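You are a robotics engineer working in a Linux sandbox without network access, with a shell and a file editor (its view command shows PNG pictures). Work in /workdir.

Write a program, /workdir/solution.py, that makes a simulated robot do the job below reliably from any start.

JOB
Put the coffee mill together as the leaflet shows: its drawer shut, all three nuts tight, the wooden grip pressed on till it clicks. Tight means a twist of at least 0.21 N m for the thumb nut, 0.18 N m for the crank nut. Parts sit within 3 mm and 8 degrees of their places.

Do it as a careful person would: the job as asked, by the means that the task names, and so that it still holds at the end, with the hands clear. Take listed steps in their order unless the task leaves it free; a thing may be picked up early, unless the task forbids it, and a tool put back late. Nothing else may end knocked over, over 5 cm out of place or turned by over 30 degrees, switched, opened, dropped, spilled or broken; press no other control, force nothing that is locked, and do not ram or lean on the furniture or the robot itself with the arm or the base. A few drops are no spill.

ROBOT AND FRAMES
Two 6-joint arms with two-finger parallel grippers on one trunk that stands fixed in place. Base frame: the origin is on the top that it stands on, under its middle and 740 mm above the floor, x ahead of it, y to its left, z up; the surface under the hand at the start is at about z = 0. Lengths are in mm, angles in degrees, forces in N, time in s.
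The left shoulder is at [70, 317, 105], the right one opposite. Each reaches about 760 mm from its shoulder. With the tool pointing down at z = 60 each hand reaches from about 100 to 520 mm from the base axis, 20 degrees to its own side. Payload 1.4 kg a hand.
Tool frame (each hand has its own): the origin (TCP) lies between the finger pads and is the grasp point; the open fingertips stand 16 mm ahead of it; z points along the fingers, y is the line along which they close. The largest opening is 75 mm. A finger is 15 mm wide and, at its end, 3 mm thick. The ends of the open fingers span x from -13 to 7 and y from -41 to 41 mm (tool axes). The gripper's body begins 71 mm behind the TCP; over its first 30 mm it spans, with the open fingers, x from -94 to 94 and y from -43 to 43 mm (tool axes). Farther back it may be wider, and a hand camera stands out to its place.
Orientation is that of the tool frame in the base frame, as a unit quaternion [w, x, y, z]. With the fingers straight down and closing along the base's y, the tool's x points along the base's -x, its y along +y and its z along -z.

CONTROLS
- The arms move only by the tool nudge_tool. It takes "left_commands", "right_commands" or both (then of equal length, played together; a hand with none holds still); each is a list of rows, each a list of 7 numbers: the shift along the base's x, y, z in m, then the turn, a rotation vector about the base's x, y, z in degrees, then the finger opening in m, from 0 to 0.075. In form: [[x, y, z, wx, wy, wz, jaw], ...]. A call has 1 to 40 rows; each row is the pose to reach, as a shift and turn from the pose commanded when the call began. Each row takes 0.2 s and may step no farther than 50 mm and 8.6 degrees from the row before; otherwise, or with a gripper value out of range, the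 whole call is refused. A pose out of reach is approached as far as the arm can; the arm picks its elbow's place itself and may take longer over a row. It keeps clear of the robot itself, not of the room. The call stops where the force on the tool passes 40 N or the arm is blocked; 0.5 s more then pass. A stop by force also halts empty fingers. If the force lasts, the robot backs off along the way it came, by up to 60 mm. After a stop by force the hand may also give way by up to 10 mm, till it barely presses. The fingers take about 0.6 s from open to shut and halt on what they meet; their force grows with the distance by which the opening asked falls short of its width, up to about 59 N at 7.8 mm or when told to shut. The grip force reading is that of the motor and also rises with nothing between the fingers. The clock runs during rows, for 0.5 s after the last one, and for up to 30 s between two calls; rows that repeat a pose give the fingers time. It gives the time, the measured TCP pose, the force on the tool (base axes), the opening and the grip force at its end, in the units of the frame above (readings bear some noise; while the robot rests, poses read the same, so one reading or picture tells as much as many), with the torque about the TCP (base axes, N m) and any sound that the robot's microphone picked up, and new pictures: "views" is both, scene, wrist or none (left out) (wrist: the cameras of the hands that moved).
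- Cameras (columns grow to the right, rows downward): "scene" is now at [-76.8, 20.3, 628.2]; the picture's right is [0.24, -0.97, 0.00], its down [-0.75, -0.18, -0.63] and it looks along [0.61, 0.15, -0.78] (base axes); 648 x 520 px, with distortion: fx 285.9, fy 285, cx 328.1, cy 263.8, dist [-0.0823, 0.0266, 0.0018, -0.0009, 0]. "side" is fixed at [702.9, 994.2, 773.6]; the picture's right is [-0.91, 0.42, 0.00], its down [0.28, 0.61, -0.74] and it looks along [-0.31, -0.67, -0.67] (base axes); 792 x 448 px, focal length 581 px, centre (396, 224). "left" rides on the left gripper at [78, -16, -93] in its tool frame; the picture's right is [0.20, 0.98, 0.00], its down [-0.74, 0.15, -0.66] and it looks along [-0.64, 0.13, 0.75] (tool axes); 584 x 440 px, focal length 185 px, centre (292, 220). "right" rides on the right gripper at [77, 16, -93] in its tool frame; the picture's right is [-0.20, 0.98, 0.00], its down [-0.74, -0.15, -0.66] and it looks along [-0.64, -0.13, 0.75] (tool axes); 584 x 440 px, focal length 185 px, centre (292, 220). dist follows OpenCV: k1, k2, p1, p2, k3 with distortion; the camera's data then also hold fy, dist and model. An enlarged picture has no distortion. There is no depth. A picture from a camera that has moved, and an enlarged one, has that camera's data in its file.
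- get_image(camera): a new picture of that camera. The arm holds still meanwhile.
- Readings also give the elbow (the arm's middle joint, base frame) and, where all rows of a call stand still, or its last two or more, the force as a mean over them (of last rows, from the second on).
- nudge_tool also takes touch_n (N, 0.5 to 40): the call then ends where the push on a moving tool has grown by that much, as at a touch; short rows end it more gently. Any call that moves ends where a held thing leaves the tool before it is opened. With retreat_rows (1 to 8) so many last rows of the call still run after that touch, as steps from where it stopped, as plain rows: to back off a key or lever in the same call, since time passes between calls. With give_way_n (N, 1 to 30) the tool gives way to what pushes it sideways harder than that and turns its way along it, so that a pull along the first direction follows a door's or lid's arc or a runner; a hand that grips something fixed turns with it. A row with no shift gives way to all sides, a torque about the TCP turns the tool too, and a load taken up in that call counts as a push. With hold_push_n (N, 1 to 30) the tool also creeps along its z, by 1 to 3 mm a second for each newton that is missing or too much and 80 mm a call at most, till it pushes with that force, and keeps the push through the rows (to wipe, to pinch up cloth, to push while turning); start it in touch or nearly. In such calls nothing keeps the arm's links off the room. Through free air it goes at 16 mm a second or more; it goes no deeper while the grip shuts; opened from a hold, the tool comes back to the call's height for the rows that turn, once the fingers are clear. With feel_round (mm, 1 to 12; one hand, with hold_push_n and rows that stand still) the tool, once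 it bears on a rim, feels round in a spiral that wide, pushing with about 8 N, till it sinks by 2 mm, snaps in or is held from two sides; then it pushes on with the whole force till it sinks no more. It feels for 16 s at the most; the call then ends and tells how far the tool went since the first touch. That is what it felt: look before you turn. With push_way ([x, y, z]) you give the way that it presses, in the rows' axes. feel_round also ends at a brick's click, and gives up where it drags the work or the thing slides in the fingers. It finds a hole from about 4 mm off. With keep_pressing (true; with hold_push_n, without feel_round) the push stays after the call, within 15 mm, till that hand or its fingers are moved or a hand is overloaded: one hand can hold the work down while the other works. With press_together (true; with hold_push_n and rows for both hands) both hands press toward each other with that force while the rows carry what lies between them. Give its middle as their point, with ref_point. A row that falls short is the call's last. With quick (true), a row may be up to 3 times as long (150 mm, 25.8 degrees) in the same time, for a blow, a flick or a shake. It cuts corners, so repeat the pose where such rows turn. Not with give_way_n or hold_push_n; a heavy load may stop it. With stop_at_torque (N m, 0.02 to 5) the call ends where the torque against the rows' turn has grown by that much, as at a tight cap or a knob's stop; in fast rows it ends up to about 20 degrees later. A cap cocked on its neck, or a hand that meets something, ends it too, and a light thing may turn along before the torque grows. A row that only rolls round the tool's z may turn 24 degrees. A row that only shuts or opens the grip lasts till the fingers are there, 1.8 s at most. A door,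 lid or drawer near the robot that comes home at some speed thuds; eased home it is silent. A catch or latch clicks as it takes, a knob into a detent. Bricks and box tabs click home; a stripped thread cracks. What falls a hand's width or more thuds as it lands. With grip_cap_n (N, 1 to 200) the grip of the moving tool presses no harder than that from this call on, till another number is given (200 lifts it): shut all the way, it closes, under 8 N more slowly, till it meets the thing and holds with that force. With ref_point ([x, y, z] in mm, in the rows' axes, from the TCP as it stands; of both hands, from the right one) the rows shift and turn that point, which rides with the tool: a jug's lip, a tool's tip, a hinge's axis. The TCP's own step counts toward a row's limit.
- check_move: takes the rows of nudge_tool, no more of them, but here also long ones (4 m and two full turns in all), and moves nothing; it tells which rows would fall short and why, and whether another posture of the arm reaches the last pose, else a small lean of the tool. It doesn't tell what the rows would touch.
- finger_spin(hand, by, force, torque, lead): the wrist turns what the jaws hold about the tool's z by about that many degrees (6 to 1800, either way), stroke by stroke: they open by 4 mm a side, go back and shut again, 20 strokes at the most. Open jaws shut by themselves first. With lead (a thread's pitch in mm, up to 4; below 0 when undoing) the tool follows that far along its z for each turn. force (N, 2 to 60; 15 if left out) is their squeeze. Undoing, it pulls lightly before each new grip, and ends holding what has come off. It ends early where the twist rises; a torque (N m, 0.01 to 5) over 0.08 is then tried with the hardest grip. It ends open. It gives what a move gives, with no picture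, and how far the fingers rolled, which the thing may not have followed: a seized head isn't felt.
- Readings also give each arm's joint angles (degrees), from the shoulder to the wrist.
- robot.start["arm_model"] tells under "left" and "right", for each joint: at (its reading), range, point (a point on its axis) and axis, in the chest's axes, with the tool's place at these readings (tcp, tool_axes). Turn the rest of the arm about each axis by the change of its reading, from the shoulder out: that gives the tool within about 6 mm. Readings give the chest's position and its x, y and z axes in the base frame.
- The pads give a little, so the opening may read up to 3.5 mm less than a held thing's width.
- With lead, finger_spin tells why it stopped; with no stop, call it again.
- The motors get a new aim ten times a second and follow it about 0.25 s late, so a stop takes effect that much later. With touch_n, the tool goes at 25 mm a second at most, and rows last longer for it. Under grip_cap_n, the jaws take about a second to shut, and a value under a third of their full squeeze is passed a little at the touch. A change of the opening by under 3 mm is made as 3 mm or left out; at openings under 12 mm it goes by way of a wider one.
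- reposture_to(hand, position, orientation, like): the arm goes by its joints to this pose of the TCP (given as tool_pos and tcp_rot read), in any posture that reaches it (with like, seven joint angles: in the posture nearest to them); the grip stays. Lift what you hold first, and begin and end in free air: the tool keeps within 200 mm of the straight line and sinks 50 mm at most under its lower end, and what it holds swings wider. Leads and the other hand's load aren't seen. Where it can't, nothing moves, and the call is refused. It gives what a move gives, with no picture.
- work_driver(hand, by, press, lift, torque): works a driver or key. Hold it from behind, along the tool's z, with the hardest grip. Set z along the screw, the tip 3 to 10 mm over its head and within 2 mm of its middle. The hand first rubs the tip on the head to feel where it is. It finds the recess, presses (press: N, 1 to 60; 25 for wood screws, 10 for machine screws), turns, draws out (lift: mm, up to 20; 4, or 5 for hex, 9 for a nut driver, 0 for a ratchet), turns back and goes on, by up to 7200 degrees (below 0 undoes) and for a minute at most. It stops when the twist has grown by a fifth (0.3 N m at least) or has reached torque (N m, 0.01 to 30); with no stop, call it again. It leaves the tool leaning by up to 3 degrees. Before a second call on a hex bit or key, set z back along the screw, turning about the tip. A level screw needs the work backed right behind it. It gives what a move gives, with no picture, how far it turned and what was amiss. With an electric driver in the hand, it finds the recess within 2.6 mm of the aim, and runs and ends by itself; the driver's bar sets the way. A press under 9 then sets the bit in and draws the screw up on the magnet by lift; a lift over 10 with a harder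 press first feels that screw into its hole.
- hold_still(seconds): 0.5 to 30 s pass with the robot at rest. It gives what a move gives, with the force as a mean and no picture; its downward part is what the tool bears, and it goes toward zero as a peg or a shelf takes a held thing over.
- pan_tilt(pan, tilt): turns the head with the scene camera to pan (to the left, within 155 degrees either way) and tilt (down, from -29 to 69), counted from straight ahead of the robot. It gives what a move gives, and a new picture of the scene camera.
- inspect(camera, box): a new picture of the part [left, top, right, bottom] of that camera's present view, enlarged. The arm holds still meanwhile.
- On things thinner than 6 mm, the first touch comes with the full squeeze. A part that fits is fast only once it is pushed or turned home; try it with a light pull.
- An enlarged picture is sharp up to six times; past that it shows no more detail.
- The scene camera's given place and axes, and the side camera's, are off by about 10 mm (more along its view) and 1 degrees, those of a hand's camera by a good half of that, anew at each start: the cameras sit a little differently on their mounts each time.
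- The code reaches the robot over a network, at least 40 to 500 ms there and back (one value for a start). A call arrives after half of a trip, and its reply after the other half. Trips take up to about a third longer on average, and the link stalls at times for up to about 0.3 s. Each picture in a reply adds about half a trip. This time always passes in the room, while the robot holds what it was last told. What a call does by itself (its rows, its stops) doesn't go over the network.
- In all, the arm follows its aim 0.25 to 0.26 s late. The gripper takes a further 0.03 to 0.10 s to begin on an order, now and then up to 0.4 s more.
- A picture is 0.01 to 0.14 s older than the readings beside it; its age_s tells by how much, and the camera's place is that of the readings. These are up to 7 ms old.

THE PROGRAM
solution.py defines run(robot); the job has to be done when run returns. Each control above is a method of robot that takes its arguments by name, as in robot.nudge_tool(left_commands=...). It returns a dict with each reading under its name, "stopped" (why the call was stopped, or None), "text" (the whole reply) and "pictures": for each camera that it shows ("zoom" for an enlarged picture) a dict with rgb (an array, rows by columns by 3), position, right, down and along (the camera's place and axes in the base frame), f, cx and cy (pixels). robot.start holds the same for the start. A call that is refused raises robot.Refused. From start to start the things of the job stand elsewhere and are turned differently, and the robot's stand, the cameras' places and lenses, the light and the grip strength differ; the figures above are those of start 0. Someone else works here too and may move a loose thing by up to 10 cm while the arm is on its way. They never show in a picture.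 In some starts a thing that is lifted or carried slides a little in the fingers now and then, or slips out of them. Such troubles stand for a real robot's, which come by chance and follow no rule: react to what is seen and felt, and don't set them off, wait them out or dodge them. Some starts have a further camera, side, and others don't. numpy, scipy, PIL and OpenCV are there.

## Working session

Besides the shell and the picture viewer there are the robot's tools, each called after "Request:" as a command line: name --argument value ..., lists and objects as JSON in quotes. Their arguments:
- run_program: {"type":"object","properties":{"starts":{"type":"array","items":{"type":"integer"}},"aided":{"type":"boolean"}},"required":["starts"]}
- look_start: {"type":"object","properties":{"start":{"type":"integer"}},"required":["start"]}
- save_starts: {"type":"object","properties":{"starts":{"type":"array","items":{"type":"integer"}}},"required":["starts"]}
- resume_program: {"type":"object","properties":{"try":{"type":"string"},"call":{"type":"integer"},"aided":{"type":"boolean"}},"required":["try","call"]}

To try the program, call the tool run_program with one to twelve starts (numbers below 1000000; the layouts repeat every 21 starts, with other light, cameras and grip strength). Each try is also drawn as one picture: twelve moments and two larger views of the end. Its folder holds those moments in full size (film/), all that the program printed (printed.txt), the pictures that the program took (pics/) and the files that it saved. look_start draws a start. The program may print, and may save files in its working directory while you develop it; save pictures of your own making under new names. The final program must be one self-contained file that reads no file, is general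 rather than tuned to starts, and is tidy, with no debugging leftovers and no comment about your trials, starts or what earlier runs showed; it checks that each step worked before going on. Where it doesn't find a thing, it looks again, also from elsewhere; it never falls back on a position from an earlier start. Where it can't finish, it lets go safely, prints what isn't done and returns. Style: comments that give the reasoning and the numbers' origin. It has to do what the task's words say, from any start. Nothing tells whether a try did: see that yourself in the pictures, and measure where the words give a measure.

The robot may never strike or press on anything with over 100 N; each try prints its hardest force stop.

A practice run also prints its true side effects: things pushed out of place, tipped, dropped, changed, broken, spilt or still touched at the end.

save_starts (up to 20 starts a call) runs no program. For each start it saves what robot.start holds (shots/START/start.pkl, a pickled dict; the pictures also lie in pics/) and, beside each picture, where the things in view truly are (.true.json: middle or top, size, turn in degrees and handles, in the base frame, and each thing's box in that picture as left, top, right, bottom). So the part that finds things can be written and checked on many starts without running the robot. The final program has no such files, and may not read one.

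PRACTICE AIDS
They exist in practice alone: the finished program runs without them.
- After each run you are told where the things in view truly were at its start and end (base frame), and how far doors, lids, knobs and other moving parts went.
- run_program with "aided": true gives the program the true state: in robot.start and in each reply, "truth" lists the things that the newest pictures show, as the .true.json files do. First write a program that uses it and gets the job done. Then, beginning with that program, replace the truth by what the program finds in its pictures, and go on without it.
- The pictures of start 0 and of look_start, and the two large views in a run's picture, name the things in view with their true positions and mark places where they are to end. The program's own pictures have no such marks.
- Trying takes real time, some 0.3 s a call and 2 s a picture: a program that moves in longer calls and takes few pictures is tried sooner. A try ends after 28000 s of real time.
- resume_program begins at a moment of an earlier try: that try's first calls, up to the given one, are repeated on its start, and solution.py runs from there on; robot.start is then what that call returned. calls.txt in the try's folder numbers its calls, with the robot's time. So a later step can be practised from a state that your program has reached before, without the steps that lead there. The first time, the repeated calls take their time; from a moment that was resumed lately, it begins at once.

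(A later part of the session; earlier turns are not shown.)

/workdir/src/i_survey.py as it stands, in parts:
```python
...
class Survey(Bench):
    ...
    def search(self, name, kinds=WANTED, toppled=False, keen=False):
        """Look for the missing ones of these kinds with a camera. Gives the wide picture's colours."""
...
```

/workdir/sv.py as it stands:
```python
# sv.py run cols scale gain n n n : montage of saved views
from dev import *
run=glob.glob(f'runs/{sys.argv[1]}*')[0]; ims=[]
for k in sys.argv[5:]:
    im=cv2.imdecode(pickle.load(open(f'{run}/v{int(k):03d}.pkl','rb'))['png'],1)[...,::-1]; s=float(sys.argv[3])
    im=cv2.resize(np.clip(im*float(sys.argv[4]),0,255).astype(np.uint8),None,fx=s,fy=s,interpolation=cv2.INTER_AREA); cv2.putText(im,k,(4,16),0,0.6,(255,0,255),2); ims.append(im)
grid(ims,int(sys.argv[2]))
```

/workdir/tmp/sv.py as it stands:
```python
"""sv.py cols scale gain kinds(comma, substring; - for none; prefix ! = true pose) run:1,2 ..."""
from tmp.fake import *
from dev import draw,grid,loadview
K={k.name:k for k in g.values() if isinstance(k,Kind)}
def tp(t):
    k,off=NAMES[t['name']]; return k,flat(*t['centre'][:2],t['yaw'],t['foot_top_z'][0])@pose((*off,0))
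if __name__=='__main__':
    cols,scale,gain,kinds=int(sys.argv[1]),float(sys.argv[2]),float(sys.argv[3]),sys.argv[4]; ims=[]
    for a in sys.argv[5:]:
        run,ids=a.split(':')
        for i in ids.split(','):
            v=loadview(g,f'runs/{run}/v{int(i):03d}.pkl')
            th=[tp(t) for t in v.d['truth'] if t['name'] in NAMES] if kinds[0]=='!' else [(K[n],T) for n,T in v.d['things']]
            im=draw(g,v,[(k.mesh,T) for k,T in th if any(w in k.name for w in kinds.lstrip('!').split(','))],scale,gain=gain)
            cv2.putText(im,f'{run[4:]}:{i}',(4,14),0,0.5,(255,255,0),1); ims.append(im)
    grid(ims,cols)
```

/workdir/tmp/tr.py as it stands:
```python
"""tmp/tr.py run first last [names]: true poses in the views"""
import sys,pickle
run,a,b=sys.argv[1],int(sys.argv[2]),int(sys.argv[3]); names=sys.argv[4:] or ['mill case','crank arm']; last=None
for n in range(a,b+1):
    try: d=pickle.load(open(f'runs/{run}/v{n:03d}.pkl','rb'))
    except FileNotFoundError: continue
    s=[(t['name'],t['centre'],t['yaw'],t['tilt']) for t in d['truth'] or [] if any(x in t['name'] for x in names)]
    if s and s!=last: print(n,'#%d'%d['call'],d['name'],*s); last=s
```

```bash
cd /workdir && ./lg 039_start86 "STEP 18" "STEP 19" -s | cut -c1-150 | grep -v "sight_case\|sight_loose"; sed -n '143,157p' runs/039_start99/replies.txt | grep nudge | sed 's/\["[^]]*\]"\]//' | cut -c1-200;  sed -n '677,681p' runs/039_start86/replies.txt | grep nudge | sed 's/\["[^]]*\]"\]//' | cut -c1-200
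```

```text
STEP 18 press the wooden grip on #888 1502s cpu 91 real 2319
 sight_seated v217 #890 crank arm scene 1.0 2.0 2.0 5.0 => fit(0.70 n446 s1.4 [ 0.5 -1.2 -1. 0.8 -1.3 -3.2]) TRUE [ 2.4 0.2 177. ] yaw -2 tilt 1
 > take_thing #890 1502s cpu 92 wooden grip way(right lean 85 w24 score 19 extra blk [])
 sight_held v219 #898 right => fit(0.43 n247 s1.8 [-0.1 0.8 1.4 -0.1 0.7 0.7]) 
 sight_held v220 #900 right => fit(0.40 n438 s0.3 [ 0. 0. 0.1 -0.1 -0.2 0.1]) 
 sight_seated v225 #905 crank arm right 1.0 2.0 2.0 5.0 => fit(0.54 n252 s2.1 [ 1.4 -1.1 2.1 -0.3 1.4 -0.9]) TRUE [ 2.4 0.2 177. ] yaw -2 tilt 1
 > feel_in #905 1526s cpu 94 right
 sink #910 True [ 70.2 0. 209.8] -> [ 69.2 0.4 204.7] short 0.8 F [-0.5, -0.2, 2.1]
 sink #911 False [ 69.2 0.4 204.7] -> [ 68.8 -0.3 204.9] short 4.9 F [-1.1, 0.7, -0.9]
 sink #915 True [ 71.4 0. 210.1] -> [ 70.6 -0.3 204.6] short 0.8 F [-1.4, 0.7, 2.8]
 sink #916 False [ 70.6 -0.3 204.6] -> [ 70.3 -0.6 204.3] short 4.4 F [-0.5, -1.0, 2.8]
 sink #919 True [ 68.3 0.2 210. ] -> [ 67.5 -0. 204.7] short 0.8 F [0.0, 0.1, 1.3]
 sink #920 False [ 67.5 -0. 204.7] -> [ 67.2 -0.3 204.4] short 4.5 F [-1.0, -1.1, 1.8]
 sink #926 True [ 72.1 0.6 210.4] -> [ 72.9 0.1 204.7] short 1.0 F [1.3, 0.9, 2.1]
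 sink #927 False [ 72.9 0.1 204.7] -> [ 72. 0.2 204.4] short 4.5 F [0.2, -0.8, 2.3]
 sink #932 True [ 70. 1.8 209.5] -> [ 68.9 2. 204.7] short 0.9 F [-1.2, 0.1, 2.2]
 sink #933 False [ 68.9 2. 204.7] -> [ 68.1 0.5 204.3] short 4.4 F [-1.1, -0.7, 3.4]
 sink #939 True [ 73.4 -1.3 210.6] -> [ 73.8 -0.3 204.7] short 0.9 F [0.1, -0.4, 1.4]
 sink #940 False [ 73.8 -0.3 204.7] -> [ 73.3 -0.5 204.2] short 4.3 F [-0.5, -1.0, 2.2]
 sink #946 True [ 69.8 -1.5 210.8] -> [ 69. -0.3 204.6] short 0.8 F [1.5, 0.5, 2.1]
 sink #947 False [ 69. -0.3 204.6] -> [ 68.3 -1. 204.4] short 4.5 F [-0.8, -0.7, 2.4]
 sink #953 True [ 72.7 0.1 209.4] -> [ 71.7 -0.5 204.4] short 0.6 F [0.1, 0.3, 1.6]
 sink #954 False [ 71.7 -0.5 204.4] -> [ 72.4 -0.7 204.1] short 4.2 F [0.4, 0.3, 2.2]
 sink #960 True [ 71.2 -1.4 209.5] -> [ 70.9 -1.7 204.7] short 0.9 F [-0.7, 0.1, 1.4]
 sink #961 False [ 70.9 -1.7 204.7] -> [ 71.1 -1.6 204.6] short 4.7 F [-1.0, -0.2, 2.2]
 sink #964 True [ 73.9 1.1 209.7] -> [ 74.2 0.8 204.3] short 0.5 F [0.6, 1.1, 1.9]
 sink #965 False [ 74.2 0.8 204.3] -> [ 73.8 -0.5 204.5] short 4.6 F [0.1, 1.0, 2.4]
 sink #968 True [ 71.7 1.6 209.9] -> [ 71.2 1.2 204.5] short 0.7 F [-0.9, -0.8, 2.6]
 sink #969 False [ 71.2 1.2 204.5] -> [ 71.2 1.6 204.3] short 4.4 F [-0.9, 0.1, 3.0]
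 sink #973 True [ 69.3 0.4 209.2] -> [ 68.9 2.1 204.7] short 0.9 F [-1.3, 0.5, 1.1]
 sink #974 False [ 68.9 2.1 204.7] -> [ 68.5 1.3 204.4] short 4.5 F [-0.8, -0.2, 3.3]
 sink #978 True [ 67.6 -0.6 209.1] -> [ 67.5 -1.2 204.7] short 0.9 F [-0.3, -0.8, 1.8]
 sink #979 False [ 67.5 -1.2 204.7] -> [ 67.1 -1.3 204.3] short 4.4 F [0.2, 0.2, 3.0]
 sink #983 True [ 67.6 1.8 209.3] -> [ 67. 2. 204.5] short 0.7 F [-0.7, 0.7, 0.9]
 sink #984 False [ 67. 2. 204.5] -> [ 66.1 2.5 204.3] short 4.4 F [-1.5, 0.0, 2.5]
 sink #989 True [ 74.5 -0.1 209.8] -> [ 74.5 1. 204.1] short 0.3 F [0.1, -1.0, 1.2]
 sink #990 False [ 74.5 1. 204.1] -> [ 73.9 1.2 204. ] short 4.1 F [-0.8, 0.0, 2.5]
 sink #996 True [ 66.5 -0. 210.5] -> [ 66.6 -1.4 204.7] short 0.9 F [-0.3, -0.9, 2.2]
 sink #997 False [ 66.6 -1.4 204.7] -> [ 66.3 -1.3 204.5] short 4.6 F [-1.1, -0.7, 3.6]
 sink #1002 True [ 68.9 -2. 209.7] -> [ 69.2 -2. 204.6] short 0.8 F [-0.9, -0.4, 1.9]
 sink #1003 False [ 69.2 -2. 204.6] -> [ 66.6 -1.3 204.5] short 4.6 F [-1.4, 0.6, 1.2]
 sink #1006 True [ 72.5 -2.1 209.4] -> [ 71.8 -1.2 204.6] short 0.8 F [-1.3, -0.9, 1.8]
 sink #1007 False [ 71.8 -1.2 204.6] -> [ 71.3 -0.6 204.4] short 4.5 F [-1.5, -0.6, 2.1]
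 TROUBLE #1008 1670s the wooden grip doesn't go on ['fit_grip', 'put_on', 'w', 'feel_in']
 sight_seated v227 #1012 crank arm scene 1.0 2.0 2.0 5.0 => fit(0.77 n315 s2.0 [-1.8 0.1 -2.6 -1.1 -0.8 0.5]) TRUE [ 2.4 0.2 176. ] yaw -2 tilt 1
 sight_held v228 #1014 right => fit(0.44 n247 s0.5 [ 0.1 0. 0. -0.6 0.6 -0.1]) 
 sight_seated v233 #1019 crank arm right 1.0 2.0 2.0 5.0 => fit(0.60 n263 s2.5 [0.2 0.1 3.1 2. 1.1 0.5]) TRUE [ 2.4 0.2 176. ] yaw -2 tilt 1
 > feel_in #1019 1674s cpu 97 right
 sink #1024 False [ 71.7 -0. 210. ] -> [ 71.8 0.4 204.6] short 1.0 F [-0.8, 0.7, 2.2]
 sink #1028 True [ 70.5 0.8 210.3] -> [ 69.9 0.3 204.5] short 0.9 F [-0.6, 0.5, 2.0]
 sink #1029 False [ 69.9 0.3 204.5] -> [ 69.9 0.5 204.3] short 4.7 F [-0.5, 0.4, 2.3]
 sink #1033 True [ 73. -0.4 210.1] -> [ 73.4 0.3 204.4] short 0.9 F [-0.5, 0.8, 1.3]
 sink #1034 False [ 73.4 0.3 204.4] -> [ 72.8 0.3 204.2] short 4.5 F [-0.8, -0.7, 2.7]
 sink #1039 True [ 69.6 -0.8 209.3] -> [ 70. -1.5 204.5] short 0.9 F [1.3, -0.1, 1.8]
 sink #1040 False [ 70. -1.5 204.5] -> [ 68.5 -1.1 204.3] short 4.7 F [-0.3, -0.5, 2.2]
 sink #1047 False [ 72.5 0.5 208.9] -> [ 72.9 0.4 204.6] short 1.0 F [-0.4, -0.8, 3.0]
 sink #1052 True [ 71.6 -1.5 210.2] -> [ 70.8 -1.2 204.5] short 0.9 F [0.6, 1.4, 2.7]
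 sink #1053 False [ 70.8 -1.2 204.5] -> [ 70.5 -1.8 204.3] short 4.6 F [-0.5, -0.4, 2.3]
 sink #1058 False [ 69. 0.8 209.5] -> [ 68.5 -0.1 205.9] short 2.4 F [-0.1, 0.1, 1.4]
 sink #1064 True [ 73.8 -0.5 210. ] -> [ 74.7 -0.6 204.3] short 0.8 F [-0.2, 0.6, 0.7]
 sink #1065 False [ 74.7 -0.6 204.3] -> [ 73.7 -0.3 204.2] short 4.5 F [1.1, 0.4, 1.8]
 sink #1070 True [ 71.8 1.9 209.5] -> [ 71.4 3. 204.4] short 0.8 F [-0.5, -1.0, 2.7]
 sink #1071 False [ 71.4 3. 204.4] -> [ 70.1 2.1 204.4] short 4.8 F [-1.7, -0.8, 1.9]
 sink #1076 True [ 73.6 -2.1 209.6] -> [ 72.2 -2.2 204.5] short 0.9 F [-0.1, -0.8, 2.4]
 sink #1077 False [ 72.2 -2.2 204.5] -> [ 71.3 -1.3 204.3] short 4.6 F [-0.2, -1.3, 2.5]
 sink #1083 True [ 74.5 0.8 209.7] -> [ 74. 1.6 204.5] short 1.0 F [-0.9, 0.1, 1.5]
 sink #1084 False [ 74. 1.6 204.5] -> [ 73. 1.5 204.2] short 4.5 F [-1.0, -0.2, 2.0]
 sink #1089 True [ 69.9 1.9 209.8] -> [ 69.3 1.1 204.6] short 1.0 F [-1.0, 0.2, 2.4]
 sink #1090 False [ 69.3 1.1 204.6] -> [ 68.6 2.4 204.1] short 4.4 F [-0.8, 0.9, 2.6]
 sink #1097 True [ 75. -1.5 209.7] -> [ 75.6 -1. 203. ] short -0.5 F [0.4, 0.7, 1.0]
 sink #1099 True [ 75.6 -1. 203. ] -> [ 74.6 -2.4 198.9] short -0.6 F [0.5, -0.9, 1.5]
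 sink #1100 True [ 74.6 -2.4 198.9] -> [ 75.1 -2.4 194.7] short 0.2 F [-0.3, -0.5, 1.5]
 > reach_crank #1102 1787s cpu 97 way(right lean 90 w48 score 16 extra blk [])
 sight_seated v234 #1104 crank arm right 1.0 2.0 2.0 5.0 => fit(0.61 n193 s1.2 [ 0.3 -1.5 -1. -0.1 -0.6 -0.7]) TRUE [ 2.4 -0.4 176. ] yaw -1 tilt 1
 !! #1108 1805s nudge_tool None ["right joints allow a turn about the tool's z of: [200.0, -20.0]", 'heard: snap']
#143 222.1 [238] nudge_tool [12]  ('right', [696.4, -447.5, 66.1], [-7.2, 1.5, -0.7], 50.9, 0.0, [-13.7, 62.5, 0.0, 33.8, 35.7, 87.2, -2.0])
#145 225.2 [241] nudge_tool [7]  ('right', [703.9, -451.7, 25.8], [-6.6, 0.8, -0.7], 50.9, 0.0, [-14.3, 68.4, 0.0, 30.8, 34.1, 85.0, -3.2])
#146 226.5 [242] nudge_tool [2]  ('right', [703.5, -452.3, 22.2], [6.3, -1.1, -0.8], 50.9, 0.1, [-14.4, 67.8, 0.0, 32.8, 32.6, 85.0, -3.3])
#147 228.1 [243] nudge_tool [4]  ('right', [699.4, -452.9, 43.7], [13.2, -2.6, 1.1], 50.9, 0.1, [-14.5, 65.4, 0.0, 32.9, 34.5, 85.0, -3.3])
#148 229.1 [243] nudge_tool [1]  ('left', [241.7, 268.5, 267.7], [-0.7, -0.2, 0.6], 74.9, 0.1, [9.2, -39.2, 0.0, 103.4, 71.4, 89.5, 0.9])
#149 230.2 [244] nudge_tool [1]  ('right', [699.3, -452.7, 43.1], [5.8, -1.9, -0.5], 50.9, 0.1, [-14.5, 65.5, 0.0, 32.9, 34.5, 85.0, -3.3])
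#153 234.2 [249] nudge_tool [5]  ('right', [693.4, -453.0, 68.2], [-6.8, 2.0, -1.0], 50.9, 0.1, [-14.7, 62.1, 0.0, 34.1, 36.0, 84.8, -3.7])
#155 237.3 [252] nudge_tool [7]  ('right', [702.8, -452.3, 26.3], [-7.1, 1.8, 0.5], 50.9, 0.0, [-14.3, 66.6, 0.0, 34.6, 31.6, 85.3, -3.2])
#156 238.5 [253] nudge_tool [2]  ('right', [701.4, -451.6, 23.0], [6.3, -2.1, -1.2], 50.9, 0.0, [-14.2, 66.1, 0.0, 36.1, 30.9, 85.6, -2.9])
#157 240.1 [254] nudge_tool [4]  ('right', [697.1, -450.8, 44.5], [12.7, -3.5, 0.4], 50.9, 0.1, [-14.2, 63.4, 0.0, 36.7, 32.5, 85.6, -2.9])
#678 1124.8 [1334] nudge_tool [7]  ('right', [662.5, -19.3, 24.9], [-6.9, -3.4, 0.2], 74.0, 0.1, [23.5, 67.8, 0.0, 32.8, 31.5, 83.2, -3.6])
#679 1125.9 [1335] nudge_tool [2]  ('right', [660.3, -20.2, 22.6], [7.7, 2.9, 0.9], 74.0, 0.1, [23.5, 67.2, 0.0, 34.3, 31.0, 83.2, -3.6])
#680 1127.3 [1335] nudge_tool [4]  ('right', [656.9, -21.3, 43.5], [2.6, 1.5, -1.1], 74.0, 0.1, [23.6, 65.3, 0.0, 33.6, 33.4, 83.2, -3.7])
#681 1128.2 [1336] nudge_tool [1]  ('left', [247.5, 267.3, 272.6], [0.6, -0.3, 0.1], 0.0, 35.5, [8.3, -38.4, 0.0, 102.5, 70.5, 87.2, -3.8])
```

```bash
cd /workdir && ./py tmp/tr.py 039_start103 95 135 sleeve; ./lg 039_start103 "STEP 9" "STEP 10" | sed -n '12,50p' | cut -c1-150; ./py tmp/sv.py 3 0.8 1 "wooden grip" 039_start86:218,219,220 039_start103:124 039_start102:101 039_start87:55
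```

```text
95 #263 right ('spindle sleeve', [79.0, -18.0, 14.0], 17.0, 0)
133 #350 right ('spindle sleeve', [81.0, -19.0, 45.0], 16.0, 0)
134 #352 right ('spindle sleeve', [397.0, -166.0, 230.0], -146.0, 1)
 !! #298 504s nudge_tool None ["right hand out of reach, approached as far as the arm can: row 5 (row 5: the arm would meet the robot's body; short by
 !! #299 505s nudge_tool None ["right hand out of reach, approached as far as the arm can: row 1 (row 1: the arm would meet the robot's body; short by
 TROUBLE #300 507s the fingers meet something ['fit', 'put_on', 'fetch', 'w', 'take_thing', 'come_in']
 > take_thing #306 509s cpu 46 sleeve way(right lean 47 w18 score 4 extra blk [])
 TROUBLE #307 509s the arm would meet the robot ['fit', 'put_on', 'fetch', 'w', 'take_thing', 'begin']
 > take_thing #307 509s cpu 46 sleeve way(right lean 35 w18 score 2 extra blk [])
 TROUBLE #308 509s the arm would meet the robot ['fit', 'put_on', 'fetch', 'w', 'take_thing', 'begin']
 > take_thing #308 509s cpu 46 sleeve way(right lean 35 w18 score -2 extra blk [])
 sight_loose v112 #312 sleeve right => fit(0.82 n492 s3.5 [-2.2 0.7 5.6 0.8 1.5 -0.9]) 
 !! #313 519s nudge_tool None ["right hand out of reach, approached as far as the arm can: row 5 (row 5: the arm would meet the robot's body; short by
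 TROUBLE #314 520s the fingers meet something ['fit', 'put_on', 'fetch', 'w', 'take_thing', 'come_in']
 sight_loose v117 #321 sleeve scene => None 
 > forget #321 523s cpu 47 sleeve
 > find_all #326 536s cpu 48 
 FOUND sleeve [ 69.4 -19.7 13.5] 0 v123
 > take_thing #328 536s cpu 48 sleeve way(right lean 47 w18 score -2 extra blk [])
 sight_loose v124 #332 sleeve right => None 
 > forget #332 544s cpu 49 sleeve
 TROUBLE #332 544s the sleeve isn't where it was ['fit', 'put_on', 'fetch', 'w', 'take_thing', 'approach']
 FOUND sleeve [ 69.3 -19.7 13.5] 0 v131
 > take_thing #341 547s cpu 50 sleeve way(right lean 35 w18 score -4 extra blk [])
 sight_loose v132 #345 sleeve right => fit(0.73 n484 s2.1 [-4.1 -0.3 5.8 0.6 0.2 0.1]) 
 sight_held v133 #350 right => fit(0.56 n378 s1.9 [ 0.1 -0.9 0.9 0.9 -0.6 0.3]) 
 sight_held v134 #352 right => fit(0.56 n218 s0.7 [-0.1 0. 0. 0.6 0.2 0.1]) 
 > feel_in #353 570s cpu 51 right
 sink #355 False [ 0.7 -0.6 208.3] -> [ 0.9 -6.3 207.3] short 4.1 F [1.6, -0.4, 4.3]
 sight_seated v136 #365 sleeve right 1.0 1.0 2.0 1.0 1.0 2.0 => fit(0.91 n456 s1.5 [-0.8 1.5 0.9 -0.1 -0.3 0.8]) TRUE [ 0.6 0.2 115. ] yaw 99 tilt 0
```

View /workdir/tmp/a.png

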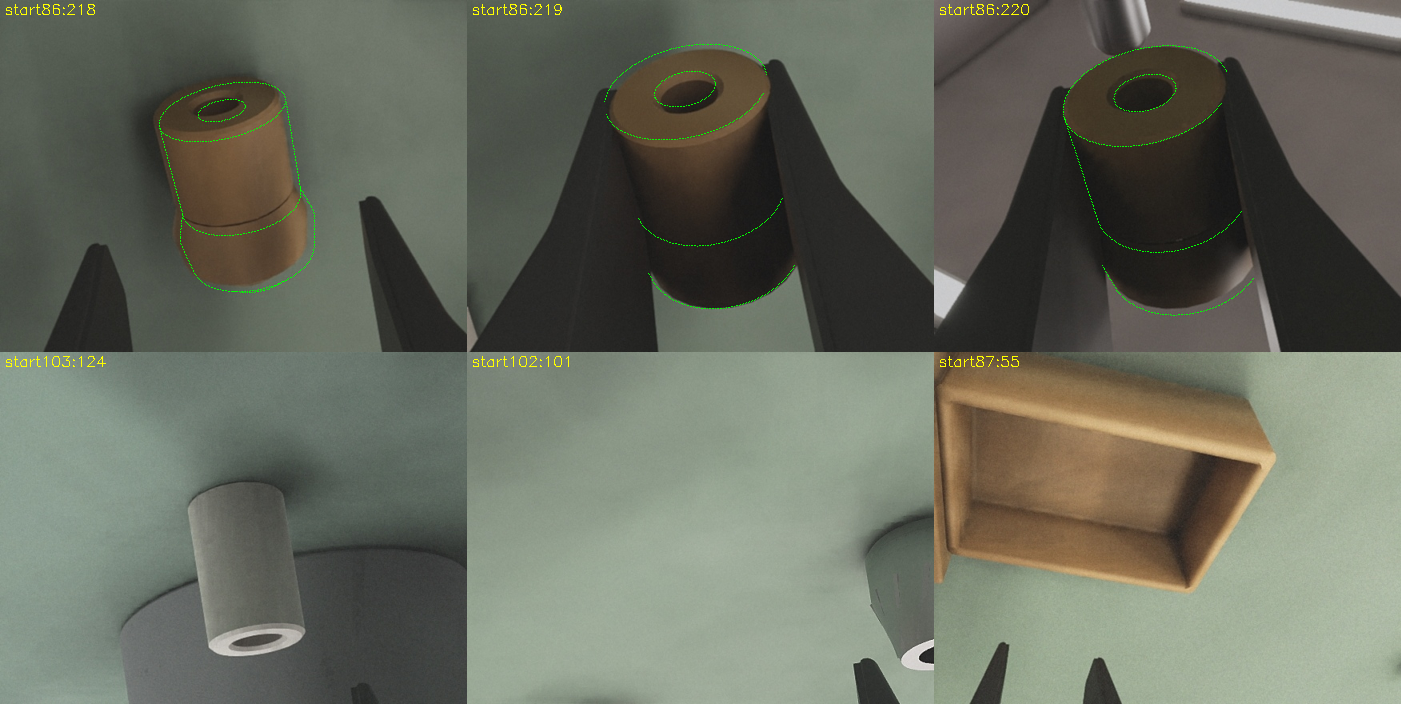

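```bash
cd /workdir && grep -l "ALL DONE\|FAILED" runs/*/log.txt | wc -l; grep -H "slipped\|left the tool\|fallen off\|thud" runs/*/log.txt | sed 's/runs.//; s/.log.txt: */ /' | cut -c1-190; echo; grep -H "sight_held" runs/03[4-9]*/log.txt | ./py -c "
import sys,re
for l in sys.stdin:
    m=re.search(r'\[(.*?)\]',l)
    if 'None' in l or m and (max(abs(float(x)) for x in m[1].split()[:3])>2.5 or max(abs(float(x)) for x in m[1].split()[3:])>5): print(re.sub(' +',' ',l.strip())[5:130])
" | head -60
```

```text
40
014_start13 #240 298s nudge_tool None ["left joints allow a turn about the tool's z of: [120.0, -120.0]", 'heard: thud, thud, thud']
021_start13 #355 466s nudge_tool None ["left joints allow a turn about the tool's z of: [130.0, -120.0]", 'heard: thud']
032_start28 !! #142 252s nudge_tool stopped in row 3 (left hand): the held thing left the tool; the commanded pose is now the measured one ["left joints allow a turn about the tool's z of: [
032_start28 TROUBLE #145 257s stopped in row 3 (left hand): the held thing left the tool; the commanded pose is now the measured one ['place_case', 'w', 'slide_case', 'play']
032_start28 !! #156 275s nudge_tool stopped in row 3 (left hand): the held thing left the tool; the commanded pose is now the measured one ["left joints allow a turn about the tool's z of: [
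032_start28 TROUBLE #159 280s stopped in row 3 (left hand): the held thing left the tool; the commanded pose is now the measured one ['place_case', 'w', 'slide_case', 'play']
032_start28 !! #169 296s nudge_tool stopped in row 3 (left hand): the held thing left the tool; the commanded pose is now the measured one ["left joints allow a turn about the tool's z of: [
032_start28 TROUBLE #172 301s stopped in row 3 (left hand): the held thing left the tool; the commanded pose is now the measured one ['place_case', 'w', 'slide_case', 'play']
032_start28 !! #211 377s nudge_tool stopped in row 3 (left hand): the held thing left the tool; the commanded pose is now the measured one ["left joints allow a turn about the tool's z of: [
032_start28 TROUBLE #214 382s stopped in row 3 (left hand): the held thing left the tool; the commanded pose is now the measured one ['place_case', 'w', 'slide_case', 'play']
032_start28 !! #465 895s nudge_tool stopped in row 15 (left hand): the held thing left the tool; the commanded pose is now the measured one ["left joints allow a turn about the tool's z of: 
032_start28 TROUBLE #468 901s stopped in row 15 (left hand): the held thing left the tool; the commanded pose is now the measured one ['fasten_thumb_nut', 'fasten', 'w', 'screw', 'play']
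032_start28 !! #474 912s nudge_tool stopped in row 11 (left hand): the held thing left the tool; the commanded pose is now the measured one ["left joints allow a turn about the tool's z of: 
032_start28 TROUBLE #477 917s stopped in row 11 (left hand): the held thing left the tool; the commanded pose is now the measured one ['fasten_thumb_nut', 'fasten', 'w', 'screw', 'play']
032_start28 !! #484 929s nudge_tool stopped in row 11 (left hand): the held thing left the tool; the commanded pose is now the measured one ["left joints allow a turn about the tool's z of: 
032_start28 TROUBLE #487 935s stopped in row 11 (left hand): the held thing left the tool; the commanded pose is now the measured one ['fasten_thumb_nut', 'fasten', 'w', 'screw', 'play']
032_start28 !! #493 946s nudge_tool stopped in row 11 (left hand): the held thing left the tool; the commanded pose is now the measured one ["left joints allow a turn about the tool's z of: 
032_start28 TROUBLE #496 952s stopped in row 11 (left hand): the held thing left the tool; the commanded pose is now the measured one ['fasten_thumb_nut', 'fasten', 'w', 'screw', 'play']
032_start28 !! #502 963s nudge_tool stopped in row 11 (left hand): the held thing left the tool; the commanded pose is now the measured one ["left joints allow a turn about the tool's z of: 
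032_start28 TROUBLE #505 968s stopped in row 11 (left hand): the held thing left the tool; the commanded pose is now the measured one ['fasten_thumb_nut', 'fasten', 'w', 'screw', 'play']
032_start28 !! #511 979s nudge_tool stopped in row 11 (left hand): the held thing left the tool; the commanded pose is now the measured one ["left joints allow a turn about the tool's z of: 
032_start28 TROUBLE #514 985s stopped in row 11 (left hand): the held thing left the tool; the commanded pose is now the measured one ['fasten_thumb_nut', 'fasten', 'w', 'screw', 'play']
032_start28 FAILED #514 985s stopped in row 11 (left hand): the held thing left the tool; the commanded pose is now the measured one
038_start65 !! #515 739s nudge_tool None ["left joints allow a turn about the tool's z of: [70.0, -170.0]", 'heard: thud', 'hardest press of base, trunk or arm so far: 43 N', 'stops so far: 
038_start68 !! #495 923s nudge_tool stopped in row 6 (right hand): the held thing left the tool; the commanded pose is now the measured one ["right joints allow a turn about the tool's z of:
038_start68 TROUBLE #495 923s stopped in row 6 (right hand): the held thing left the tool; the commanded pose is now the measured one ['fit', 'put_on', 'fetch', 'w', 'take_thing', 'line', 'g
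038_start68 !! #669 1286s nudge_tool stopped in row 6 (right hand): the held thing left the tool; the commanded pose is now the measured one ["right joints allow a turn about the tool's z of
038_start68 TROUBLE #674 1294s stopped in row 6 (right hand): the held thing left the tool; the commanded pose is now the measured one ['fasten_crank_nut', 'fasten', 'w', 'screw', 'play']
038_start76 !! #483 836s nudge_tool stopped in row 6 (left hand): the held thing left the tool; the commanded pose is now the measured one ["left joints allow a turn about the tool's z of: [
038_start76 TROUBLE #483 836s stopped in row 6 (left hand): the held thing left the tool; the commanded pose is now the measured one ['fit', 'put_on', 'fetch', 'w', 'take_thing', 'line', 'gl
038_start76 !! #583 990s nudge_tool stopped in row 6 (left hand): the held thing left the tool; the commanded pose is now the measured one ["left joints allow a turn about the tool's z of: [
038_start76 TROUBLE #583 990s stopped in row 6 (left hand): the held thing left the tool; the commanded pose is now the measured one ['fasten_crank_nut', 'fasten', 'put_on', 'fetch', 'w', 't
038_start76 !! #600 1008s nudge_tool stopped in row 6 (left hand): the held thing left the tool; the commanded pose is now the measured one ["left joints allow a turn about the tool's z of: 
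038_start76 TROUBLE #600 1008s stopped in row 6 (left hand): the held thing left the tool; the commanded pose is now the measured one ['fasten_crank_nut', 'fasten', 'put_on', 'fetch', 'w', '
038_start80 !! #260 340s nudge_tool None ["left joints allow a turn about the tool's z of: [110.0, -130.0]", 'heard: thud']
039_start86 !! #200 322s nudge_tool stopped in row 3 (right hand): the held thing left the tool; the commanded pose is now the measured one ["right joints allow a turn about the tool's z of:
039_start86 TROUBLE #203 326s stopped in row 3 (right hand): the held thing left the tool; the commanded pose is now the measured one ['place_case', 'w', 'slide_case', 'play']

034_start46/log.txt: sight_held v77 #198 left => fit(0.57 n224 s2.9 [ 0.1 -0. 4.1 -1.3 -0.3 -1.1])
034_start48/log.txt: sight_held v51 #94 left => None
034_start48/log.txt: sight_held v53 #97 left => None
034_start52/log.txt: sight_held v38 #68 left => fit(0.44 n251 s2.7 [ 0.5 0.6 3.2 -1.3 -2.2 -0.6])
034_start52/log.txt: sight_held v39 #70 left => fit(0.42 n443 s3.5 [-0. 0.1 -5. 2.1 0.8 0. ])
034_start52/log.txt: sight_held v59 #115 left => fit(0.67 n522 s2.5 [ 0.3 0.5 -3.2 1.4 1.6 0.2])
034_start59/log.txt: sight_held v44 #77 left => fit(0.41 n441 s1.9 [ 0.3 0.1 2.6 0.2 -0.2 -0.1])
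034_start59/log.txt: sight_held v68 #156 left => fit(0.63 n432 s2.8 [ 0.1 0.1 4.1 -0.4 -0.7 -0.1])
034_start59/log.txt: sight_held v106 #261 left => fit(0.76 n261 s3.9 [ 0. 0.4 -5.5 0.7 -0.7 1.2])
034_start59/log.txt: sight_held v115 #356 left => None
034_start59/log.txt: sight_held v116 #357 left => fit(0.79 n448 s4.0 [-1.2 -0.2 -4. 0.1 1.1 -4. ])
038_start65/log.txt: sight_held v86 #233 left => fit(0.59 n403 s2.3 [ 0.1 0.1 3.3 -0.5 -1.6 -0.2])
038_start67/log.txt: sight_held v182 #686 right => None
038_start67/log.txt: sight_held v184 #690 right => None
038_start67/log.txt: sight_held v185 #691 right => fit(0.70 n293 s6.4 [ 2.8 -0.6 1. 1.1 4.9 0. ])
038_start69/log.txt: sight_held v86 #256 left => fit(0.58 n230 s2.5 [ 0.1 0. 3.4 -1.1 -1.6 -0.4])
038_start70/log.txt: sight_held v52 #101 left => fit(0.53 n396 s3.2 [-0. -0.1 -4.4 2.7 1.5 -0.4])
038_start70/log.txt: sight_held v187 #682 right => fit(0.51 n314 s2.3 [-0.1 -0. -2.6 -3.7 -2.2 0.7])
038_start76/log.txt: sight_held v160 #558 left => None
038_start76/log.txt: sight_held v161 #559 left => None
039_start100/log.txt: sight_held v120 #305 left => fit(0.68 n425 s4.2 [-0.1 -0. -6.3 -0.4 0.2 -0. ])
039_start101/log.txt: sight_held v62 #146 left => fit(0.60 n232 s2.6 [ 0.3 0.2 3.7 -0.6 -0.9 0.2])
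039_start101/log.txt: sight_held v158 #745 right => None
039_start102/log.txt: sight_held v130 #372 right => fit(0.57 n249 s2.4 [ 0.8 -0.4 2.7 0.9 0.2 -0.2])
039_start86/log.txt: sight_held v99 #279 right => fit(0.60 n400 s2.9 [-0.2 0.2 4. 0.1 -0. 1.6])
039_start87/log.txt: sight_held v171 #592 left => fit(0.54 n159 s2.1 [-0.3 -0.2 -0.4 -5.2 -2.3 -0.4])
039_start87/log.txt: sight_held v182 #719 left => fit(0.42 n253 s2.4 [ 0.1 0.3 0.6 -0.8 5.6 0.4])
039_start93/log.txt: sight_held v175 #696 right => fit(0.72 n300 s5.7 [ 0.2 -0.1 2. 2.2 5.2 -1.6])
039_start96/log.txt: sight_held v82 #180 left => fit(0.49 n384 s2.5 [-0. 0.5 3.3 0.4 -1.5 -0.7])
039_start96/log.txt: sight_held v122 #289 left => fit(0.51 n266 s2.1 [ 0.1 -0. -2.7 -0.2 0.7 1.3])
039_start98/log.txt: sight_held v165 #666 right => None
039_start98/log.txt: sight_held v166 #667 right => fit(0.46 n489 s1.3 [-0.3 0.4 2.9 0.6 -2.2 -0.3])
039_start98/log.txt: sight_held v221 #932 left => fit(0.52 n316 s3.0 [-0.3 -0.2 -4.1 0.9 0.1 0.1])
039_start99/log.txt: sight_held v93 #279 right => fit(0.61 n257 s2.2 [-0. -0.1 -0.4 0.3 -6.2 -0.1])
```

```bash
cd /workdir && grep -B3 -A12 "TROUBLE.*left the tool.*take_thing\|TROUBLE.*left the tool.*'fetch'" runs/038_start76/log.txt runs/038_start68/log.txt | grep -v "sight_loose.*scene => fit\|sink\|sight_case\|!!" | sed 's/runs.038_start//; s/.log.txt.//; s/  */ /g' | cut -c1-140; for n in 482 483 582 583 599 600; do grep "^#$n " runs/038_start76/replies.txt | sed 's/\["[^]]*\]"/[/' | cut -c1-200; done; grep -n "stances" src/[a-w]*.py | cut -c1-140
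```

```text
76 > take_thing #478 822s cpu 47 grind ring way(left lean 35 w37 score 20 extra blk [])
76 sight_loose v136 #480 grind ring left => fit(0.57 n342 s3.2 [-2.2 -0. 3. -0.2 -0.3 1.7]) 
76 TROUBLE #483 836s stopped in row 6 (left hand): the held thing left the tool; the commanded pose is now the measured one ['fit', 'put_on'
76 FOUND grind ring [344.3 -39.1 6. ] 0 v139
76 > find_all #489 841s cpu 49 
76 > confirm #490 841s cpu 49 grind ring
76 sight_loose v141 #492 grind ring right => fit(0.58 n363 s0.6 [ 1.1 -0.7 -0.8 -0. 0. -0.4]) 
76 > take_thing #492 844s cpu 50 grind ring way(left lean 35 w37 score 20 extra blk [])
76 sight_loose v142 #495 grind ring left => fit(0.58 n342 s3.5 [-2.6 1.1 3.2 -0.3 -0.2 -3. ]) 
76 sight_held v143 #500 left => fit(0.58 n511 s0.7 [ 0.2 0.1 -0.2 -1.3 -0.4 0.2]) 
76 sight_held v144 #502 left => fit(0.58 n297 s0.4 [-0. 0. -0. -0.1 0.2 0.4]) 
76 > feel_in #503 866s cpu 52 left
--
76 > take_thing #578 978s cpu 62 crank nut way(left lean 41 w27 score 19 extra blk [])
76 sight_loose v168 #580 crank nut left => fit(0.55 n152 s1.4 [ 1.4 -1.5 1.2 0.1 -0.1 -0.5]) 
76 TROUBLE #583 990s stopped in row 6 (left hand): the held thing left the tool; the commanded pose is now the measured one ['fasten_crank_n
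76 > find_all #590 995s cpu 63 
76 FOUND crank nut [303.7 135. 10.2] 0 v174
76 sight_seated v175 #593 crank arm scene 1.0 2.0 2.0 5.0 => fit(0.71 n526 s0.3 [ 0.3 0.1 -0.2 -0.2 0.1 -0.2]) TRUE [ 0.8 2.7 172. ] yaw 90 
76 > take_thing #593 995s cpu 65 crank nut way(left lean 41 w27 score 18 extra blk [])
76 sight_loose v176 #595 crank nut left => fit(0.49 n169 s1.4 [ 4.6 -1.4 -0.5 0.1 0. -2.2]) 
76 TROUBLE #600 1008s stopped in row 6 (left hand): the held thing left the tool; the commanded pose is now the measured one ['fasten_crank_
76 > find_all #608 1014s cpu 66 
76 FOUND crank nut [290.8 139.8 10.2] 0 v183
76 sight_seated v184 #611 crank arm scene 1.0 2.0 2.0 5.0 => fit(0.72 n530 s0.3 [ 0.2 0.2 -0.3 0. 0. 0.1]) TRUE [ 0.8 2.7 172. ] yaw 90 tilt
76 > take_thing #611 1014s cpu 67 crank nut way(left lean 35 w27 score 17 extra blk [])
76 sight_loose v185 #613 crank nut left => fit(0.54 n92 s1.7 [ 0.8 -2.9 1.2 -0.1 -0. -4.7]) 
76 sight_held v186 #617 left => fit(0.50 n157 s1.3 [ 0.6 0.4 0.6 -0.1 -0.1 0.2]) 
76 sight_held v187 #619 left => fit(0.53 n160 s1.9 [-0. 0. -1.4 0. -4.9 0.1]) 
76 sight_spindle v189 #621 left => [356.7 282.6 206.5] 
76 > feel_in #621 1030s cpu 69 left
--
68 > take_thing #487 904s cpu 54 grind ring way(right lean 35 w37 score 20 extra blk [])
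68 sight_loose v136 #490 grind ring right => fit(0.57 n598 s3.0 [-2.7 -0.9 2.6 0.1 -0.1 -1.9]) 
68 TROUBLE #495 923s stopped in row 6 (right hand): the held thing left the tool; the commanded pose is now the measured one ['fit', 'put_on
68 FOUND grind ring [345.6 52.2 6. ] 0 v140
68 > find_all #502 930s cpu 56 
68 > confirm #503 930s cpu 56 grind ring
68 sight_loose v142 #505 grind ring right => fit(0.53 n634 s0.5 [-1.1 1.3 -0.3 0. -0. -0.7]) 
68 > take_thing #505 934s cpu 57 grind ring way(right lean 35 w37 score 19 extra blk [])
68 sight_loose v143 #507 grind ring right => fit(0.52 n599 s3.0 [-2.3 -0.2 2.6 0.1 -0.3 1.5]) 
68 sight_held v144 #511 right => fit(0.52 n332 s1.4 [ 0.3 -0.7 -0.5 0.6 -1. -0.1]) 
68 sight_held v145 #513 right => fit(0.55 n579 s0.2 [-0. -0. -0. -0. -0.1 -0.2]) 
68 > feel_in #515 951s cpu 60 right
#482 833.2 [1414] nudge_tool [2] [] ('left', [335.2, -42.2, 18.9], [1.0, -1.3, 3.2], 37.0, 53.9, [52.5, 20.7, 0.0, 108.9, 16.3, 95.2, 6.4])
#483 835.5 [1415] nudge_tool [6] [, 'stopped in row 6 (left hand): the held thing left the tool; the commanded pose is now the measured one'] ('left', [331.1, -38.1, 49.0], [1.4, -0.1, 1.1], 0.0, 41.5
#582 987.5 [1619] nudge_tool [2] [] ('left', [304.4, 134.4, 17.7], [-2.4, 0.6, -0.2], 26.6, 54.3, [35.9, -13.3, 0.0, 148.6, 4.6, 94.4, 5.1])
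#583 989.5 [1621] nudge_tool [6] [, 'stopped in row 6 (left hand): the held thing left the tool; the commanded pose is now the measured one'] ('left', [299.4, 137.1, 47.8], [2.1, -0.4, 0.8], 0.0, 40.8
#599 1005.8 [1641] nudge_tool [2] [] ('left', [299.5, 136.6, 17.1], [-0.7, 1.3, 0.7], 26.6, 53.8, [41.4, -12.8, 0.0, 148.1, 7.3, 107.7, 20.7])
#600 1007.6 [1643] nudge_tool [6] [, 'stopped in row 6 (left hand): the held thing left the tool; the commanded pose is now the measured one'] ('left', [292.1, 137.7, 48.0], [0.6, 1.3, -2.2], 0.0, 41.
src/c_parts.py:91:        self.stances = [np.eye(4)]
src/c_parts.py:118:GRIP.stances = [pose((0, 0, 12), ry(85.5))]
src/d_vision.py:220:    """Gauss-Newton on the distances between the drawn and the seen edges, held toward T0 by the prior."""
src/i_survey.py:88:                for stance in kind.stances[:None if toppled else 1]:
src/i_survey.py:174:    def viewpoints(self, arm, target, distances):
src/i_survey.py:178:        for distance in distances:
src/i_survey.py:199:            distances = np.linalg.norm(joints - joints[k], axis=1)
src/i_survey.py:200:            unlike = np.minimum(unlike, distances) if attempt else distances
src/i_survey.py:211:    def go_and_see(self, target, distances):
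src/i_survey.py:214:                   if not arm.held for T in next(self.viewpoints(arm, target, distances), [])]
src/j_grasps.py:67:          GRIP: [Grasp(38, inv(GRIP.stances[0]) @ pinch(38, 7, 12, lean, facing, (19, 0)).tool, 8, 50) for lean in LEANS 
src/j_grasps.py:86:    stance, grasps = kind.stances[0], []
src/k_plan.py:228:        radius = thing.kind.radius if tilt_of(thing.kind.stances[0]) < 20 else thing.kind.height / 2 + 4
src/k_plan.py:251:        stance = kind.stances[0]
```

```bash
cd /workdir && cat src/d_wcolour.py; cat tmp/rv.py
```

```text
# --------------------------------------------------------------------------------------
# Colour. Light and colour cast differ from camera to camera, so a pixel's tint (log red/green,
# log blue/green, log green) is counted from the table's. Each paint is the box of tints that
# its faces were measured to have.
# --------------------------------------------------------------------------------------

DARK = ((0.07, 0.07, -1.6), (0.15, 0.15, -0.45))
PALE_WOOD = ((0.20, -0.27, -0.8), (0.40, -0.12, 0.4))
YELLOW = ((0.10, -0.60, -0.8), (0.38, -0.25, 0.7))
PAINTS = {"table": ((-0.02, -0.03, -1.0), (0.035, 0.035, 0.5)),
          "black": DARK, "iron": DARK, "plinth": DARK,
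          "steel": ((0.07, 0.07, -0.3), (0.14, 0.14, 0.6)),
          "mirror": ((-0.02, -0.02, -1.0), (0.045, 0.045, -0.25)),      # bright steel mirrors the table in its sides
          "white": ((0.065, -0.02, -0.5), (0.14, 0.06, 0.6)),
          "beech": PALE_WOOD, "oak": PALE_WOOD,
          "brass": YELLOW, "bronze": YELLOW,
          "walnut": ((0.22, -0.14, -1.4), (0.45, 0.03, -0.25)),
          "red": ((0.50, -0.02, -1.7), (1.20, 0.15, -0.4)),
          "blue": ((-0.40, 0.30, -0.9), (-0.05, 0.80, 0.3))}
TINT_BLUR = vec(0.03, 0.03, 0.15)


def tints(view):
    logs = np.log(cv2.GaussianBlur(view.rgb.astype(np.float32), (0, 0), 1.0) + 6)
    return np.dstack([logs[..., 0] - logs[..., 1], logs[..., 2] - logs[..., 1], logs[..., 1]])


def table_tint(view):
    """The table is the greenest of the picture's common tints."""
    tint = tints(view)[::4, ::4].reshape(-1, 3)
    counts, reds, blues = np.histogram2d(tint[:, 0], tint[:, 1], 100, [[-0.5, 0.5], [-0.6, 0.4]])
    counts = ndimage.gaussian_filter(counts, 1.5)
    peaks = np.argwhere((counts == ndimage.maximum_filter(counts, 7)) & (counts > 0.06 * counts.max()))
    red, blue = peaks[peaks.sum(1).argmin()]
    return np.median(tint[np.abs(tint[:, :2] - (reds[red], blues[blue]) - 0.005).max(1) < 0.03], 0)


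def fill(mask, view, points, faces=None, grow=0.0):
    """Mark where a mesh, or else the hull of some points, shows in a view, `grow` mm wider."""
    local = view.local(points)
    ahead = local[:, 2] > 15
    if ahead.sum() < 3:
        return
    at = np.round(np.clip(view.pixels(local), -5000, 5000)).astype(np.int32)
    width = int(min(2 * grow * view.f / np.median(local[ahead, 2]), 200))
    for corners in [cv2.convexHull(at[ahead])] if faces is None else at[faces[ahead[faces].all(1)]]:
        cv2.fillConvexPoly(mask, corners, 1)
        if width > 1:
            cv2.polylines(mask, [corners], True, 1, width)


class Colours:
    """What the pixels of a view look like. Those of `covered` tell nothing, since the robot or a
    known thing shows there; those of `beyond` lie past the table's edge."""

    def __init__(self, view, table):
        self.view, self.tint, self._likeness = view, tints(view) - table, {}
        # The table is brighter in some places than in others.
        sample = self.tint[::6, ::6].reshape(-1, 3)
        self.tint[..., 2] -= np.median(np.r_[np.zeros(300), sample[np.abs(sample[:, :2]).max(1) < 0.04, 2]])
        self.covered, self.beyond = view.blind.copy(), np.ones_like(view.blind)
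        green = cv2.findNonZero(cv2.morphologyEx((self.like("table") > 0.7).astype(np.uint8), cv2.MORPH_OPEN, np.ones((7, 7))))
        self.table_hull = np.zeros((0, 2), np.int32) if green is None else cv2.convexHull(green)[:, 0]
        if len(self.table_hull):
            cv2.fillConvexPoly(self.beyond, self.table_hull, 0)

    def like(self, paint):
        if PAINTS[paint] not in self._likeness:
            low, high = np.array(PAINTS[paint], np.float32)
            out = np.maximum(np.maximum(low - self.tint, self.tint - high), 0) / TINT_BLUR.astype(np.float32)
            self._likeness[PAINTS[paint]] = np.exp(-0.5 * np.einsum("ijk,ijk->ij", out, out))
        return self._likeness[PAINTS[paint]]

    def blobs(self, keen=False, least=50.0):
        """Patches of over `least` square mm that are neither table nor known, as pixels; largest first.
        From afar, bright steel has the table's tint; a `keen` look takes any light or dark speck as well."""
        strange = self.like("table") < 0.4
        if keen:
            light = np.clip(self.tint[..., 2] * 50 + 128, 0, 255).astype(np.uint8)
            strange |= cv2.absdiff(light, cv2.medianBlur(light, 21)) > 14
        strange = (strange & (self.covered == 0) & (self.beyond == 0)).astype(np.uint8)
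        count, labels, stats, middles = cv2.connectedComponentsWithStats(cv2.morphologyEx(strange, cv2.MORPH_OPEN, np.ones((2, 2))))
        areas = stats[:, 4] * (self.view.local(self.view.on_level(middles, 0))[:, 2] / self.view.f) ** 2
        return [np.argwhere(labels == k)[:, ::-1] for k in 1 + np.argsort(-areas[1:]) if areas[k] > least]

    def area(self, paint, blob):
        """The square mm of a blob that show a paint."""
        depth = self.view.local(self.view.on_level(blob.mean(0), 0))[2]
        return self.like(paint)[blob[:, 1], blob[:, 0]].sum() * (depth / self.view.f) ** 2

    def agreement(self, mesh, T, shifts=((0, 0),)):
        """How well a mesh's paints show where it is drawn, with bare table around it: up to 1, for
        each of these shifts in pixels. Also the share of it that is in sight."""
        view = self.view
        points, paints, _ = patches(view, mesh, T, count=70)
        known = np.isin(paints, list(PAINTS))
        inner, paints = view.project(apply(T, points[known])), paints[known]
        hull = cv2.convexHull(np.clip(view.project(apply(T, mesh.points)), -5000, 5000).astype(np.float32))[:, 0]
        if len(inner) < 5 or len(hull) < 3:
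            return np.zeros(len(shifts)), np.zeros(len(shifts))
        ends = np.cumsum(np.linalg.norm(hull - np.roll(hull, 1, 0), axis=1))
        outer = np.column_stack([np.interp(np.arange(32) / 32 * ends[-1], ends, hull[:, k], period=ends[-1]) for k in (0, 1)])
        away = outer - outer.mean(0)
        lengths = np.linalg.norm(away, axis=1, keepdims=True) + 1e-9
        outer += away / lengths * (2 + 0.12 * lengths.mean())

        def looked_up(at):
            spots = np.round(at + np.asarray(shifts)[:, None]).astype(int)
            x, y = np.clip(spots, 0, view.size.astype(int) - 1).transpose(2, 0, 1)
            return x, y, view.inside(spots, 0) & (self.covered[y, x] == 0)

        x, y, open_ = looked_up(inner)
        own = np.zeros(x.shape)
        for paint in set(paints):
            own[:, paints == paint] = self.like(paint)[y[:, paints == paint], x[:, paints == paint]]
        inside = ((1.3 * own - 0.3 - 0.4 * self.like("table")[y, x] * (paints != "mirror")) * open_).sum(1) / (open_.sum(1) + 0.05 * len(inner))
        shown = open_.mean(1)
        x, y, open_ = looked_up(outer)
        open_ &= self.beyond[y, x] == 0
        main = max(sorted(set(paints)), key=lambda paint: (paint != "mirror") * (paints == paint).sum())
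        outside = ((self.like("table")[y, x] - self.like(main)[y, x]) * open_).sum(1) / (open_.sum(1) + 3)
        return 0.6 * inside + 0.45 * outside, shown

    def guess(self, kind, stance, blob):
        """The best poses of a thing on this blob by its colours: (agreement, pose), best first."""
        view, middle = self.view, apply(stance, kind.middle) * (1, 1, 0)
        centre = view.on_level(blob.mean(0), 0)
        size = kind.radius * view.f / view.local(centre)[2]
        stride = max(size / 6, 1.5)
        spots = np.unique(np.round(blob[::int(stride)] / stride), axis=0) * stride
        spots = np.unique(np.vstack([spots + stride * vec(i, j) for i in (-2, 0, 2) for j in (-2, 0, 2)]), axis=0)
        spots = spots[::len(spots) // 3000 + 1]
        period = kind.period if abs(stance[2, 2]) > 0.9 else 360
        found = []
        for yaw in range(0, period or 1, 15):
            at = centre
            # The perspective changes over a large blob, so the mesh is drawn again where it did best.
            for _ in range(2):
                T = flat(*at[:2], yaw) @ pose(-middle) @ stance
                score, shown = self.agreement(kind.mesh, T, spots - view.project(at))
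                score *= np.clip(shown / 0.6, 0, 1)
                before, at = at, view.on_level(spots[score.argmax()], 0)
                if norm(at - before) < 25:
                    break
            found.append((float(score.max()), shifted(T, at - before)))
        found.sort(key=lambda pair: -pair[0])
        return [(score, T) for k, (score, T) in enumerate(found)
                if all(abs(wrap(rotvec(T @ inv(P))[2], period or 1)) > 20 for _, P in found[:k])]

    def straight_feet(self, length):
        """Poses of boards that face the camera: where the table ends on a straight line of this length."""
        view, bare = self.view, (self.like("table") > 0.5).astype(np.uint8)
        inner = cv2.erode(1 - self.beyond, np.ones((9, 9))) & (1 - self.covered)
        ends = cv2.dilate(bare, np.ones((3, 3))) & (1 - bare) & inner
        points = view.on_level(np.argwhere(ends)[:, ::-1], 0)
        points = points[np.linalg.norm(points, axis=1) < 1200]
        # Along a line, its edge counts for it, bare table against it, and what is covered neither way.
        support = np.where(cv2.dilate(ends, np.ones((3, 3))), 1, np.where(self.covered, 0.2, -bare.astype(float))).astype(np.float32)
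        marks, window = np.arange(-1200, 1200, 10.0), round(length / 10)
        stencil = np.r_[-np.ones(3), np.ones(window), -np.ones(3)] / window
        found = []
        for yaw in range(0, 180, 2):
            counts, offsets = np.histogram(points @ along(yaw + 90), np.arange(-1200, 1200, 5))
            for k in np.argsort(-counts)[:3]:
                line = np.outer(marks, along(yaw)) + (offsets[k] + 2.5) * along(yaw + 90)
                at = view.project(line)
                score = np.convolve(view.sample(at, support) * view.inside(at), stencil, "same")
                T = flat(*line[score.argmax(), :2], yaw)
                found.append((score.max(), T if T[:3, 1] @ (T[:3, 3] - view.camera[:3, 3]) > 0 else T @ flat(0, 0, 180)))
        kept = []
        for score, T in sorted(found, key=lambda pair: -pair[0]):
            if score > 0.35 and all(distance > 70 or angle > 15 for distance, angle in (apart(T, P) for P in kept)):
                kept.append(T)
        return kept[:5]
from tmp.fake import *
def bench(f):
    """a Mill around a saved view"""
    v=dev.loadview(g,f); d=v.d; b=Mill.__new__(Mill); b.robot=None; b.refuted=[]; b.shunned=[]; b.table=None; b.bearings=Bearings(d['mounts']); b.bearings.x=d['x'].copy(); b.bearings.P=d['P'].astype(float)
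    b.arms={s:Arm(s,b) for s in SIDES}
    for s,a in b.arms.items(): a.q=d['q'][s]; a.gap=d['gap'][s]
    K={k.name:k for k in g.values() if isinstance(k,Kind)}; b.things=[Thing(K[n],T,b) for n,T in d['things']]
    run=os.path.dirname(f); b.table_tints={}
    for x in sorted(glob.glob(run+'/v0[0-3]?.pkl')):
        w=dev.loadview(g,x)
        if w.name not in b.table_tints and w.f<300: b.table_tints[w.name]=table_tint(w)
    b.blank_arms(v); b.look=lambda *a,**k:v; b.given=lambda n:v.given
    return b,v
```

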